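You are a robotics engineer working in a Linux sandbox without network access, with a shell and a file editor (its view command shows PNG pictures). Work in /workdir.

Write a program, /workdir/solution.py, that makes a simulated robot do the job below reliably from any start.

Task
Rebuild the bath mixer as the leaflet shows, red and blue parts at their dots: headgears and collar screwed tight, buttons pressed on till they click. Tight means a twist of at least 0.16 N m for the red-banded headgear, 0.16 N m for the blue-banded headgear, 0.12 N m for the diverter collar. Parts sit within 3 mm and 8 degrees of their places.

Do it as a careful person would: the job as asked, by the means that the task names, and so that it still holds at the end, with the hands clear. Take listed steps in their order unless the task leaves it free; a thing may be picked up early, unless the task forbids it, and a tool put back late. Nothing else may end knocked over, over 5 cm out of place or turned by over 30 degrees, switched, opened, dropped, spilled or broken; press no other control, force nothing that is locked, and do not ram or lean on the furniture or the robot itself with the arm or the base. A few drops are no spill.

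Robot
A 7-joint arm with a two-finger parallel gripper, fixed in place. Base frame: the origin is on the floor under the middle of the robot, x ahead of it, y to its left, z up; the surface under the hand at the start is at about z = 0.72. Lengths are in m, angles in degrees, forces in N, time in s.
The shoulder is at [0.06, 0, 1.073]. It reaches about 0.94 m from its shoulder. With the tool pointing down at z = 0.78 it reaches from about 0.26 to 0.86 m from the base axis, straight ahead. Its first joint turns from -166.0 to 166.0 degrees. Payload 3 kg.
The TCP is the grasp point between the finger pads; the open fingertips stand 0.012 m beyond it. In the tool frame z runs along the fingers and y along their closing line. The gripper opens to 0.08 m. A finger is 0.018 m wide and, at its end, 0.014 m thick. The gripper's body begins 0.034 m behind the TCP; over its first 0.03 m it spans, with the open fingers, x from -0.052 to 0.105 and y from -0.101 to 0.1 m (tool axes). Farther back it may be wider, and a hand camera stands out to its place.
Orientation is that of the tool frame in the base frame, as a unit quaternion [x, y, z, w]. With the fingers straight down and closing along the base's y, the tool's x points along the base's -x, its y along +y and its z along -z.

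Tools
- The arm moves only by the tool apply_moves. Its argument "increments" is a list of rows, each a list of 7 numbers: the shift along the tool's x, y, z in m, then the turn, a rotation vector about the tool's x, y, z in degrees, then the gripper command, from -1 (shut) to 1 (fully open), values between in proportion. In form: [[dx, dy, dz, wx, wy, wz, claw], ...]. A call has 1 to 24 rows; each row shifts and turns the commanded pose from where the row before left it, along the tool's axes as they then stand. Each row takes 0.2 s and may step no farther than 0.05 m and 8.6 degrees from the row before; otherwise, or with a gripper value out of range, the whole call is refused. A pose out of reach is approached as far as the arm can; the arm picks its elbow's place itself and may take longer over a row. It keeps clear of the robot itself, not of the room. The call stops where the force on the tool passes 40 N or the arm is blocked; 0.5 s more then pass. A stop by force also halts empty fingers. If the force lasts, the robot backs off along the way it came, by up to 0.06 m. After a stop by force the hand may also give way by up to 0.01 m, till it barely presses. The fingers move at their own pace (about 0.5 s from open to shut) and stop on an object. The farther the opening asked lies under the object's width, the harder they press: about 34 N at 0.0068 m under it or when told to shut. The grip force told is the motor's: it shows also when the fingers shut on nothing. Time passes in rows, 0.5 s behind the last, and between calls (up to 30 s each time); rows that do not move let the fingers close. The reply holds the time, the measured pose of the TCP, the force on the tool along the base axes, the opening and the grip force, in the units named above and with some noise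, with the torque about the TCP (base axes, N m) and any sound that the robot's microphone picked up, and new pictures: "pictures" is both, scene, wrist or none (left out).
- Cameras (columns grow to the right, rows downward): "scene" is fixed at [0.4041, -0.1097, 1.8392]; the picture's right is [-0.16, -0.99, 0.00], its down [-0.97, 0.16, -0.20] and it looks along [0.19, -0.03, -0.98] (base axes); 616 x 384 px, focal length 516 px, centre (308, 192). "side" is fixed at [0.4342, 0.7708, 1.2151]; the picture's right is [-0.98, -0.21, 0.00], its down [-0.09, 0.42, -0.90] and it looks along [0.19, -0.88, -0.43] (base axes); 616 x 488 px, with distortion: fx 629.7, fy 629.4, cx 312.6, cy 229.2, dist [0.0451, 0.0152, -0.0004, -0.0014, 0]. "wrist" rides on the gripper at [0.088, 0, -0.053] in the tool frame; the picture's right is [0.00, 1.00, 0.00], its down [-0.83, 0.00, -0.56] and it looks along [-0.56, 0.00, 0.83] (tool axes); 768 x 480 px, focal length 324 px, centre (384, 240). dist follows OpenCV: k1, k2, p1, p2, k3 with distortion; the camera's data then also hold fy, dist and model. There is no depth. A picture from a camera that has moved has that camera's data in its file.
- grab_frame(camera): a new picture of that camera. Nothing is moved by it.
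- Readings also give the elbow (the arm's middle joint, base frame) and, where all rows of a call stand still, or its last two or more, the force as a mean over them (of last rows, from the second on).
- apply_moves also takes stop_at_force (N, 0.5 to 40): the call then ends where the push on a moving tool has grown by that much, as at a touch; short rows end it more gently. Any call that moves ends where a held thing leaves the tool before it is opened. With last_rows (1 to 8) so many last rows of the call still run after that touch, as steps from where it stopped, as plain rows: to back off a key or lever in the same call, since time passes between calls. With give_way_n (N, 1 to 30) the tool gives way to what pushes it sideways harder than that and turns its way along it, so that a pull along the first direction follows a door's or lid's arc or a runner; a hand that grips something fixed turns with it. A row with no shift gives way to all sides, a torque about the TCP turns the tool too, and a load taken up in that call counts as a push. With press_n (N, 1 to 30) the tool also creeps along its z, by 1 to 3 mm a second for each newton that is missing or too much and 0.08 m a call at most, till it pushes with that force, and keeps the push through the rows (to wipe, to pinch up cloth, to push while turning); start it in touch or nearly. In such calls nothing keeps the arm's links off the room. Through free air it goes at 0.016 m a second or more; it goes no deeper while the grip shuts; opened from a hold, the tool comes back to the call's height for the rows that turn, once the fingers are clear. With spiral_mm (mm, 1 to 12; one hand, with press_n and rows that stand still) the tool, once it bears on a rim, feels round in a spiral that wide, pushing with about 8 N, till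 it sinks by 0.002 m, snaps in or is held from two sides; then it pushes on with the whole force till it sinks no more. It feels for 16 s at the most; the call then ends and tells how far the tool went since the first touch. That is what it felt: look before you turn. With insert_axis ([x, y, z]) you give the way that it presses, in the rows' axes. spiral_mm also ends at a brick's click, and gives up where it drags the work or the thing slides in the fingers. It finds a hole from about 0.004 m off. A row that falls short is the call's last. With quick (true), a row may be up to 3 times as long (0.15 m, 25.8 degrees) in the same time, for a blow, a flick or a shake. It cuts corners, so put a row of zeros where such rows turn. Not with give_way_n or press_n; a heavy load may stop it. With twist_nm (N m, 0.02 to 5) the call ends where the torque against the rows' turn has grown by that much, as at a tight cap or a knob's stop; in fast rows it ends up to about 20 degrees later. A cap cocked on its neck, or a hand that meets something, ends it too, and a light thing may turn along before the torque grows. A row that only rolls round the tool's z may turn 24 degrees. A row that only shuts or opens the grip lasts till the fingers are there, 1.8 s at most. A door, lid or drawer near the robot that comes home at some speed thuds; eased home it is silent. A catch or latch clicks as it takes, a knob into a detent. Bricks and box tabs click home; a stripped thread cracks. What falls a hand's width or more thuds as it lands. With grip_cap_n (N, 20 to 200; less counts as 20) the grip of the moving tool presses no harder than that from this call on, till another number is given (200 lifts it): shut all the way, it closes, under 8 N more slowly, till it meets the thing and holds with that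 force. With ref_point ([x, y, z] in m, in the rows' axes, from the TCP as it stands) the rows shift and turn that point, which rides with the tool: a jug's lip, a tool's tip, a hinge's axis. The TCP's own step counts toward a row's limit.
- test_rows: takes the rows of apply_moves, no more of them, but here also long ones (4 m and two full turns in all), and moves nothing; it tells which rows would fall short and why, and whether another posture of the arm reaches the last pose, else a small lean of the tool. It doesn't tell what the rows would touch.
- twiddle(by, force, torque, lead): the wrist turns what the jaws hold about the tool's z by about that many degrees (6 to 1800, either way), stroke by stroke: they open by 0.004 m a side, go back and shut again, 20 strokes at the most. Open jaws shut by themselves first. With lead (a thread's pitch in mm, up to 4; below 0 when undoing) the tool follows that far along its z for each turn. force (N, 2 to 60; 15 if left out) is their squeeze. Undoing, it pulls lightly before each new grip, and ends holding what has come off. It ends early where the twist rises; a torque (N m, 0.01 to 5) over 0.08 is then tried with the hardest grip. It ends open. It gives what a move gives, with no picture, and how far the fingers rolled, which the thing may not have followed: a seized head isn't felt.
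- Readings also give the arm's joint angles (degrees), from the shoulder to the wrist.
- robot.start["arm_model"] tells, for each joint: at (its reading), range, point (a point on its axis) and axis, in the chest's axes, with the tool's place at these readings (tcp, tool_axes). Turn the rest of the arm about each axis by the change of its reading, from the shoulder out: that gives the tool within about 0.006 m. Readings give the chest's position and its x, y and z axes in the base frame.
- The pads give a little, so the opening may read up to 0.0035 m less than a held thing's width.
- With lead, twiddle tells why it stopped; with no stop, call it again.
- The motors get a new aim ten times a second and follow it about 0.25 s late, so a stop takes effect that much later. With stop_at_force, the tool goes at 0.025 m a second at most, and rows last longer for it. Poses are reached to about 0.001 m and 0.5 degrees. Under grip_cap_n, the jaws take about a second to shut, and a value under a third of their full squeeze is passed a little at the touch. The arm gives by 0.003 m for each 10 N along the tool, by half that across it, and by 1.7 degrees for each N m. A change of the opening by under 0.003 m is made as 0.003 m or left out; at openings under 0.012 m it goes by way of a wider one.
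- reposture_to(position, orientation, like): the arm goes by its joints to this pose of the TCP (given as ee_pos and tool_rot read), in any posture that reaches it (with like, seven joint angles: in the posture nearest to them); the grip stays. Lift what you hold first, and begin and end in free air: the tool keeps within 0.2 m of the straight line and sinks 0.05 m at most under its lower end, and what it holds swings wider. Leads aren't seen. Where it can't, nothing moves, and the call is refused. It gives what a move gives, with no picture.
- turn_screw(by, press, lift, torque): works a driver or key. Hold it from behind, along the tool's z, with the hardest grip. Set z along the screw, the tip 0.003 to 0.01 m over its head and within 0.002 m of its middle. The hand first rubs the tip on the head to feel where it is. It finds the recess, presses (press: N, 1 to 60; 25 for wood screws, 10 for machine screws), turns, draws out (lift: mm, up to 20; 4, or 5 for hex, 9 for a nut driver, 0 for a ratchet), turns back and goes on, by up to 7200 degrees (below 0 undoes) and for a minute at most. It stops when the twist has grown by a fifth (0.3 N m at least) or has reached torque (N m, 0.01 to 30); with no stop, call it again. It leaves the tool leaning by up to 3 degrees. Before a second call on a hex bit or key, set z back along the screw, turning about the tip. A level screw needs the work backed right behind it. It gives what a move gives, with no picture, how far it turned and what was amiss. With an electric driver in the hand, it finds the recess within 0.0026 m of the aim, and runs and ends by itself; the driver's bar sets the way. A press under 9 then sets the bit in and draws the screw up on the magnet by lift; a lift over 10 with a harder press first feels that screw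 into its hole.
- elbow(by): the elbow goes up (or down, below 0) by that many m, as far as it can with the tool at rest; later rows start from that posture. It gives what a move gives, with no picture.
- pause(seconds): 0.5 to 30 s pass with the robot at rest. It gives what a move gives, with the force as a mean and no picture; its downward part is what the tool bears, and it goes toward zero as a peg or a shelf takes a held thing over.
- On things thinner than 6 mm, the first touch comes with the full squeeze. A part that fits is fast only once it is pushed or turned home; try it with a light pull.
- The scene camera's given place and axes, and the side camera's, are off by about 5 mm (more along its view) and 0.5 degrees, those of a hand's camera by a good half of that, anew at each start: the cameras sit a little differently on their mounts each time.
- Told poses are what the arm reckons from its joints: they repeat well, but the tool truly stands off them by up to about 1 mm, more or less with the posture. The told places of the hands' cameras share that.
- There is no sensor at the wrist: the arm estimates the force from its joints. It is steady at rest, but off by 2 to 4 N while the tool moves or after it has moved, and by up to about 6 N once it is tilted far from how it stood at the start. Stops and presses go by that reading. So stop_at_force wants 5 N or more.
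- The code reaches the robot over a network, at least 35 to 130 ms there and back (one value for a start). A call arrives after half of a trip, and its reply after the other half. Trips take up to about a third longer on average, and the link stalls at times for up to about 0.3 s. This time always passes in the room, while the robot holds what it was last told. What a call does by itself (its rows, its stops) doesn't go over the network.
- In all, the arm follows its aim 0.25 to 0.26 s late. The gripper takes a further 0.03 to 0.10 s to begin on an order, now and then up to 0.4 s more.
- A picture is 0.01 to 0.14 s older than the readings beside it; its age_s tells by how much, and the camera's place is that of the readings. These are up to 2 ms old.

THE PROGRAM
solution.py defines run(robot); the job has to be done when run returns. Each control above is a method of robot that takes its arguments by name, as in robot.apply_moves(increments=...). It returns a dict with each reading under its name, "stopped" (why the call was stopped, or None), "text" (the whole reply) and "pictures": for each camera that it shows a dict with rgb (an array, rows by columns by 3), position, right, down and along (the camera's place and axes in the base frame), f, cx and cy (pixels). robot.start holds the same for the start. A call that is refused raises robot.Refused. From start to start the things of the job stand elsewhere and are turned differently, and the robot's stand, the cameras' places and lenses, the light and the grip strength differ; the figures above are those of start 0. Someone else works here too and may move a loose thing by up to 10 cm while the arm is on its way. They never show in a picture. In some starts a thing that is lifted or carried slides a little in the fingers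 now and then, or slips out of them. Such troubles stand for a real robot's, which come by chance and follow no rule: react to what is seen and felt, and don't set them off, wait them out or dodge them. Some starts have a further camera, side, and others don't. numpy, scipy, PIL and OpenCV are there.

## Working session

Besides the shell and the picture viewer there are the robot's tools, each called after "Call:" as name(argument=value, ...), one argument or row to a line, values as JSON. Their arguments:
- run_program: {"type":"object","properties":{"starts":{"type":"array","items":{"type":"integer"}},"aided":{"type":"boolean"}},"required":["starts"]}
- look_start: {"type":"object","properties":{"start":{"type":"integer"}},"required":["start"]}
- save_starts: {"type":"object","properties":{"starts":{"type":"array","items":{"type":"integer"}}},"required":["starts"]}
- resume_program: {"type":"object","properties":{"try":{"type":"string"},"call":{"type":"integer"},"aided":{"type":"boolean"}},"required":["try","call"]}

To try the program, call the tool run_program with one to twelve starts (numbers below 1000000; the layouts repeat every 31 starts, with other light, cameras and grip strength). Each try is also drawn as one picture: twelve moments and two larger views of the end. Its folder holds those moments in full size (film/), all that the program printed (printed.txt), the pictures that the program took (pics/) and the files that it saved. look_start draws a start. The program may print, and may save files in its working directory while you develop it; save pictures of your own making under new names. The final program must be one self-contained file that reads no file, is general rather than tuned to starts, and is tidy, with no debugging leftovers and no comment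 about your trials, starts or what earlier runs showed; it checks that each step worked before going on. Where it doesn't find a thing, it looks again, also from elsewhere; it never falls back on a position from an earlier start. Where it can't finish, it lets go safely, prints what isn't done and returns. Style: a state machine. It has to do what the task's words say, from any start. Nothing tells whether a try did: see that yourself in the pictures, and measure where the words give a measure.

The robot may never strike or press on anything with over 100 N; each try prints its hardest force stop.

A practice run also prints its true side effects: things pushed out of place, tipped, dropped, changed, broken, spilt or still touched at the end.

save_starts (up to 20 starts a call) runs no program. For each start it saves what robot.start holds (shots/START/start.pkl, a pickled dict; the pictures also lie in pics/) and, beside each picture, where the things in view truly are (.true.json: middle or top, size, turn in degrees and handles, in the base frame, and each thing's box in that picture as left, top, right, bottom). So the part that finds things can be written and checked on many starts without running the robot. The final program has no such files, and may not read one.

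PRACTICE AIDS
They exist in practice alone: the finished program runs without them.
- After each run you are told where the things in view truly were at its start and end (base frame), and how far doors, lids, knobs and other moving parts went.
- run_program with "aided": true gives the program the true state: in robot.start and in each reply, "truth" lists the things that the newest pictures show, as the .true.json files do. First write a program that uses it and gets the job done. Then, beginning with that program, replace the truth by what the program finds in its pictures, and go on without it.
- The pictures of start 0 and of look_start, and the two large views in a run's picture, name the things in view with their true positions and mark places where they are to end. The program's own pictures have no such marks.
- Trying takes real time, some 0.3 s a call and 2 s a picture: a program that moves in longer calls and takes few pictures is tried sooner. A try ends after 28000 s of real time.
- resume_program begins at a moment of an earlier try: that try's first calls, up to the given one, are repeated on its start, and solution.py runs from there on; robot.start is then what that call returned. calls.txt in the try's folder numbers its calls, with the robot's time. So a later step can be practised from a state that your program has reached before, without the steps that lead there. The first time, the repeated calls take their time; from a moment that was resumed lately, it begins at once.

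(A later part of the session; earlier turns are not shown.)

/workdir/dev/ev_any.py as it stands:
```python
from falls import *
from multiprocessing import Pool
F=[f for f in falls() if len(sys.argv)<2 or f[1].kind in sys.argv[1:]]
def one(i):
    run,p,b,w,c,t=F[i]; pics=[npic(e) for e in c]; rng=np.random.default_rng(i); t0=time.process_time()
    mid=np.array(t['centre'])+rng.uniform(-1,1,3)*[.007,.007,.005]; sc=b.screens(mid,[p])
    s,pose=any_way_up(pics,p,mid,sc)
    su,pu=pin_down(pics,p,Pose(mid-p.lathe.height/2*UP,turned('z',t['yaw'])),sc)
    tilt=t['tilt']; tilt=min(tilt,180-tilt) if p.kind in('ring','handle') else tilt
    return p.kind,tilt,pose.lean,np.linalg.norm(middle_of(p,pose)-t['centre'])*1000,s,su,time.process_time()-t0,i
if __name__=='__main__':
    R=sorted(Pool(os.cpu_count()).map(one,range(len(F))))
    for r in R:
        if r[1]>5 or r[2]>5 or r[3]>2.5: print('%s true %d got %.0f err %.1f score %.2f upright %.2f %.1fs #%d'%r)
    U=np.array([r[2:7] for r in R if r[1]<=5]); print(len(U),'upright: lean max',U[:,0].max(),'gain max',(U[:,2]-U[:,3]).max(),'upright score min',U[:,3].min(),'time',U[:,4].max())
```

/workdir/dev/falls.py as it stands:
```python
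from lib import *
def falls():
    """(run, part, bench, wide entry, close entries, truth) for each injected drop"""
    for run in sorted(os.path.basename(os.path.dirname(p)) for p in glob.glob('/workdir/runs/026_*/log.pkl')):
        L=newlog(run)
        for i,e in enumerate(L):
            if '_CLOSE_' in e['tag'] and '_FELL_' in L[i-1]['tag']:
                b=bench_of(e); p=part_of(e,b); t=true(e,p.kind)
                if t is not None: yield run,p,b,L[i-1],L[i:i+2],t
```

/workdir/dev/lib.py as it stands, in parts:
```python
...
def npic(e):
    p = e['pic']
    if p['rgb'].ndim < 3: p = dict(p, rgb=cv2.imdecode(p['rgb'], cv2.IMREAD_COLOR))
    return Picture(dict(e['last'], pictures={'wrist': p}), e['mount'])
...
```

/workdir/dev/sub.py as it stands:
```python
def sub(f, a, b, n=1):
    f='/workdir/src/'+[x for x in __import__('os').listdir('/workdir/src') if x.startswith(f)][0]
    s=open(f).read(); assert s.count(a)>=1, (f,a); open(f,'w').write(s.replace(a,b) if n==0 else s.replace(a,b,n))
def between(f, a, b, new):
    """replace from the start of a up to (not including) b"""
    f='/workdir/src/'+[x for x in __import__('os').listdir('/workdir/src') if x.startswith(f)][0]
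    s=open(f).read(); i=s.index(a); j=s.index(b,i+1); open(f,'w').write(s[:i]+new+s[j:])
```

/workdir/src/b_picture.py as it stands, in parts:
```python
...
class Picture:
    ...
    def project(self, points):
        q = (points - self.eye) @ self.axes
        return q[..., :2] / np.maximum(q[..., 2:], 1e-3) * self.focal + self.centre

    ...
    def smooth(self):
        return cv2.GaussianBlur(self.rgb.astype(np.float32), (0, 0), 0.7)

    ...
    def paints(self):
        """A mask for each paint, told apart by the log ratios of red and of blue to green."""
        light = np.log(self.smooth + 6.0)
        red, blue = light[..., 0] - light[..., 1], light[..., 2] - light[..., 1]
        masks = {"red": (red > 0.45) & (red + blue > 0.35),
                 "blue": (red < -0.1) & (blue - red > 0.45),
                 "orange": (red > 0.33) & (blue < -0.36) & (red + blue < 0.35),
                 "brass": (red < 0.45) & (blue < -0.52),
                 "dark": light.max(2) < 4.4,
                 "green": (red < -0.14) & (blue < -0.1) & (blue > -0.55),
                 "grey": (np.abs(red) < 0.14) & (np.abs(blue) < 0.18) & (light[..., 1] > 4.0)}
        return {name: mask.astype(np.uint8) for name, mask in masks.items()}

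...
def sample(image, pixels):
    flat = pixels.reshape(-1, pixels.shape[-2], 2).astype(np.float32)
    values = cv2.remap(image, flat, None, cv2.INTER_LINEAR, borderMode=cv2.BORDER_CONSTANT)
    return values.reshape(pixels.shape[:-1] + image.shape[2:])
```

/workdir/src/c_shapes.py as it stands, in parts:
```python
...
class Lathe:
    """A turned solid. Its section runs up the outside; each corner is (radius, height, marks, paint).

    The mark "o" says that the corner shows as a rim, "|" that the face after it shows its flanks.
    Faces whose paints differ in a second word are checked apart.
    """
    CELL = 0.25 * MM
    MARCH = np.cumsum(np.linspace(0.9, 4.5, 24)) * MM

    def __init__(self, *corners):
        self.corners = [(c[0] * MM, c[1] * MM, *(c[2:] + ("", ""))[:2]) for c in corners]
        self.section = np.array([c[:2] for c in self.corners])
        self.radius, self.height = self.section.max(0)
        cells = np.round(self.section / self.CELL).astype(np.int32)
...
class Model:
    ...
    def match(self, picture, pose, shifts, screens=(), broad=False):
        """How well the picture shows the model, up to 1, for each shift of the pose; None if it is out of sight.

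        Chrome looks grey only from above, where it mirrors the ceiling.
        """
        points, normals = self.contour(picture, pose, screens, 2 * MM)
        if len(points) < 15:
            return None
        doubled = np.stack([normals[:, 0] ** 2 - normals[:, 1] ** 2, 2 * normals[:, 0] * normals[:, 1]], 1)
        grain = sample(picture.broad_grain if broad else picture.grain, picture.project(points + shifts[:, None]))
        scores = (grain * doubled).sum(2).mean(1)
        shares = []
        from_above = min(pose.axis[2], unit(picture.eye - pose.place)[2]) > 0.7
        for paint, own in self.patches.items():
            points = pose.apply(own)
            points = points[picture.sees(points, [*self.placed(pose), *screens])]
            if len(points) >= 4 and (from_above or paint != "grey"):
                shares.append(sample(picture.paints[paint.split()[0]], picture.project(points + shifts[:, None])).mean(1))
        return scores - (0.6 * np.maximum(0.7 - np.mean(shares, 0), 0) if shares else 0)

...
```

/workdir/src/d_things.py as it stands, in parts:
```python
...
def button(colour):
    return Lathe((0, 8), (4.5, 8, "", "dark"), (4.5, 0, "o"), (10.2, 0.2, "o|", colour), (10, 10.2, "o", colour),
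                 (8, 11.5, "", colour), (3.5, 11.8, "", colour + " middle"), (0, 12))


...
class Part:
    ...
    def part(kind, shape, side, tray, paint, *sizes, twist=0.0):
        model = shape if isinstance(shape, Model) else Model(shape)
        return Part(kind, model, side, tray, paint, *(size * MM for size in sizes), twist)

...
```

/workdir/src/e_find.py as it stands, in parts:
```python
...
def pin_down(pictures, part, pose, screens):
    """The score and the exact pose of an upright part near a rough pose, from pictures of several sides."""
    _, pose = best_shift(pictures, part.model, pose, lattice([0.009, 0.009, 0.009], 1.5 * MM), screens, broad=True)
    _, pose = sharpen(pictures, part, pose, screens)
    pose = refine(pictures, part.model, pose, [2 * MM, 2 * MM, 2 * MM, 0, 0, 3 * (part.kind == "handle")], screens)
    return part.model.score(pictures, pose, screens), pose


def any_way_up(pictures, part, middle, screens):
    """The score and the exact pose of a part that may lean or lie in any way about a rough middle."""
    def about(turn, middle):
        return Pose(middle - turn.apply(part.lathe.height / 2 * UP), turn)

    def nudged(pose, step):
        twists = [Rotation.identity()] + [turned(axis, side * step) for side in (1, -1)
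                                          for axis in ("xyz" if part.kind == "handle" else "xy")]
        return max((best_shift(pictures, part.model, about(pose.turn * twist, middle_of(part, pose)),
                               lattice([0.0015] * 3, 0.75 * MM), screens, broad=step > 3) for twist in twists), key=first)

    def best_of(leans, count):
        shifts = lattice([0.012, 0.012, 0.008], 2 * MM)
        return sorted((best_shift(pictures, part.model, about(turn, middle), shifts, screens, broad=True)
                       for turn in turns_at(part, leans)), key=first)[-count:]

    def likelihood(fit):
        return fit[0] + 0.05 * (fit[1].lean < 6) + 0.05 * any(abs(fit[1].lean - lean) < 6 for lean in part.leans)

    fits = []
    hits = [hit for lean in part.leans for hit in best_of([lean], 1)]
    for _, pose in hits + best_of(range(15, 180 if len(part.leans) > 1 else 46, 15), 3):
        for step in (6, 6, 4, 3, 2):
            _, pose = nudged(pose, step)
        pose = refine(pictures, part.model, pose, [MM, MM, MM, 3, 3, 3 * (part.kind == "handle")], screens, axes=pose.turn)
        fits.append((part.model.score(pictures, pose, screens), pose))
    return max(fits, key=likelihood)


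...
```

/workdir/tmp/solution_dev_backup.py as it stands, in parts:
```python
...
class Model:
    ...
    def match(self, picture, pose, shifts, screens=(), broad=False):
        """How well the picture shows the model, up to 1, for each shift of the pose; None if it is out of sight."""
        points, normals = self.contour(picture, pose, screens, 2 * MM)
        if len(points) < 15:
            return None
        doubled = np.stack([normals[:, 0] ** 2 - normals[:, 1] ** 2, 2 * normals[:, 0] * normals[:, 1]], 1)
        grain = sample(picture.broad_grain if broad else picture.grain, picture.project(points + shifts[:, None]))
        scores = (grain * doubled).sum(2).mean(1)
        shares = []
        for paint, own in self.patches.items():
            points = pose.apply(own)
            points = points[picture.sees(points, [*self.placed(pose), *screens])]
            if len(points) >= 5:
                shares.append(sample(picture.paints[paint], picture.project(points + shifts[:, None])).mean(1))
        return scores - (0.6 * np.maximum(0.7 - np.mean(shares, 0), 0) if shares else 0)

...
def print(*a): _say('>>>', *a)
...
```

```bash
cd /workdir && ./py - <<'EOF'
from sub import *
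sub('d','colour + " middle")','"bright")')
sub('c','picture.paints[paint.split()[0]], picture','picture.paints[paint], picture')
sub('c','''    Faces whose paints differ in a second word are checked apart.
''','')
sub('b','''                 "dark": light.max(2) < 4.4,
''','''                 "dark": light.max(2) < 4.4,
                 "bright": light.max(2) > 4.4,
''')
between('e','    fits = []\n    hits = [hit for lean','        for step in (6, 6','''    hits = [hit for lean in part.leans for hit in best_of([lean], 1)]
    fits = [pin_down(pictures, part, pose, screens) for _, pose in hits]
    for _, pose in sorted(hits, key=first)[-1:] + best_of(range(15, 180 if len(part.leans) > 1 else 46, 15), 4):
''')
from falls import *
for run,p,b,w,c,t in falls():
    if p.kind=='button':
        print(t['tilt'],[int(sample(npic(e).smooth.max(2),npic(e).project(np.array([t['centre']])+[0,0,.006]))[0]) for e in c],end='; ')
EOF
OMP_NUM_THREADS=1 ./py dev/ev_any.py button collar handle
```

```text
0 [205, 250]; 0 [225, 211]; 0 [198, 198]; 0 [219, 214]; 180 [46, 68]; 0 [205, 195]; 0 [218, 192]; 180 [48, 87]; 81 [174, 159]; 0 [216, 232]; 0 [206, 209]; 90 [128, 97]; 0 [224, 181]; 0 [238, 251]; button true 81 got 28 err 3.2 score 0.50 upright 0.30 6.6s #16
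button true 90 got 86 err 1.0 score 0.71 upright 0.38 4.5s #24
button true 180 got 5 err 2.7 score 0.73 upright 0.71 6.5s #15
button true 180 got 180 err 1.1 score 0.80 upright 0.48 6.0s #8
handle true 0 got 4 err 3.7 score 0.65 upright 0.63 12.7s #19
handle true 10 got 10 err 0.6 score 0.71 upright 0.58 12.2s #27
handle true 40 got 48 err 2.8 score 0.42 upright 0.24 12.2s #14
23 upright: lean max 4.335816866043253 gain max 0.022441357629281233 upright score min 0.5856397024421744 time 12.700303297999994
```

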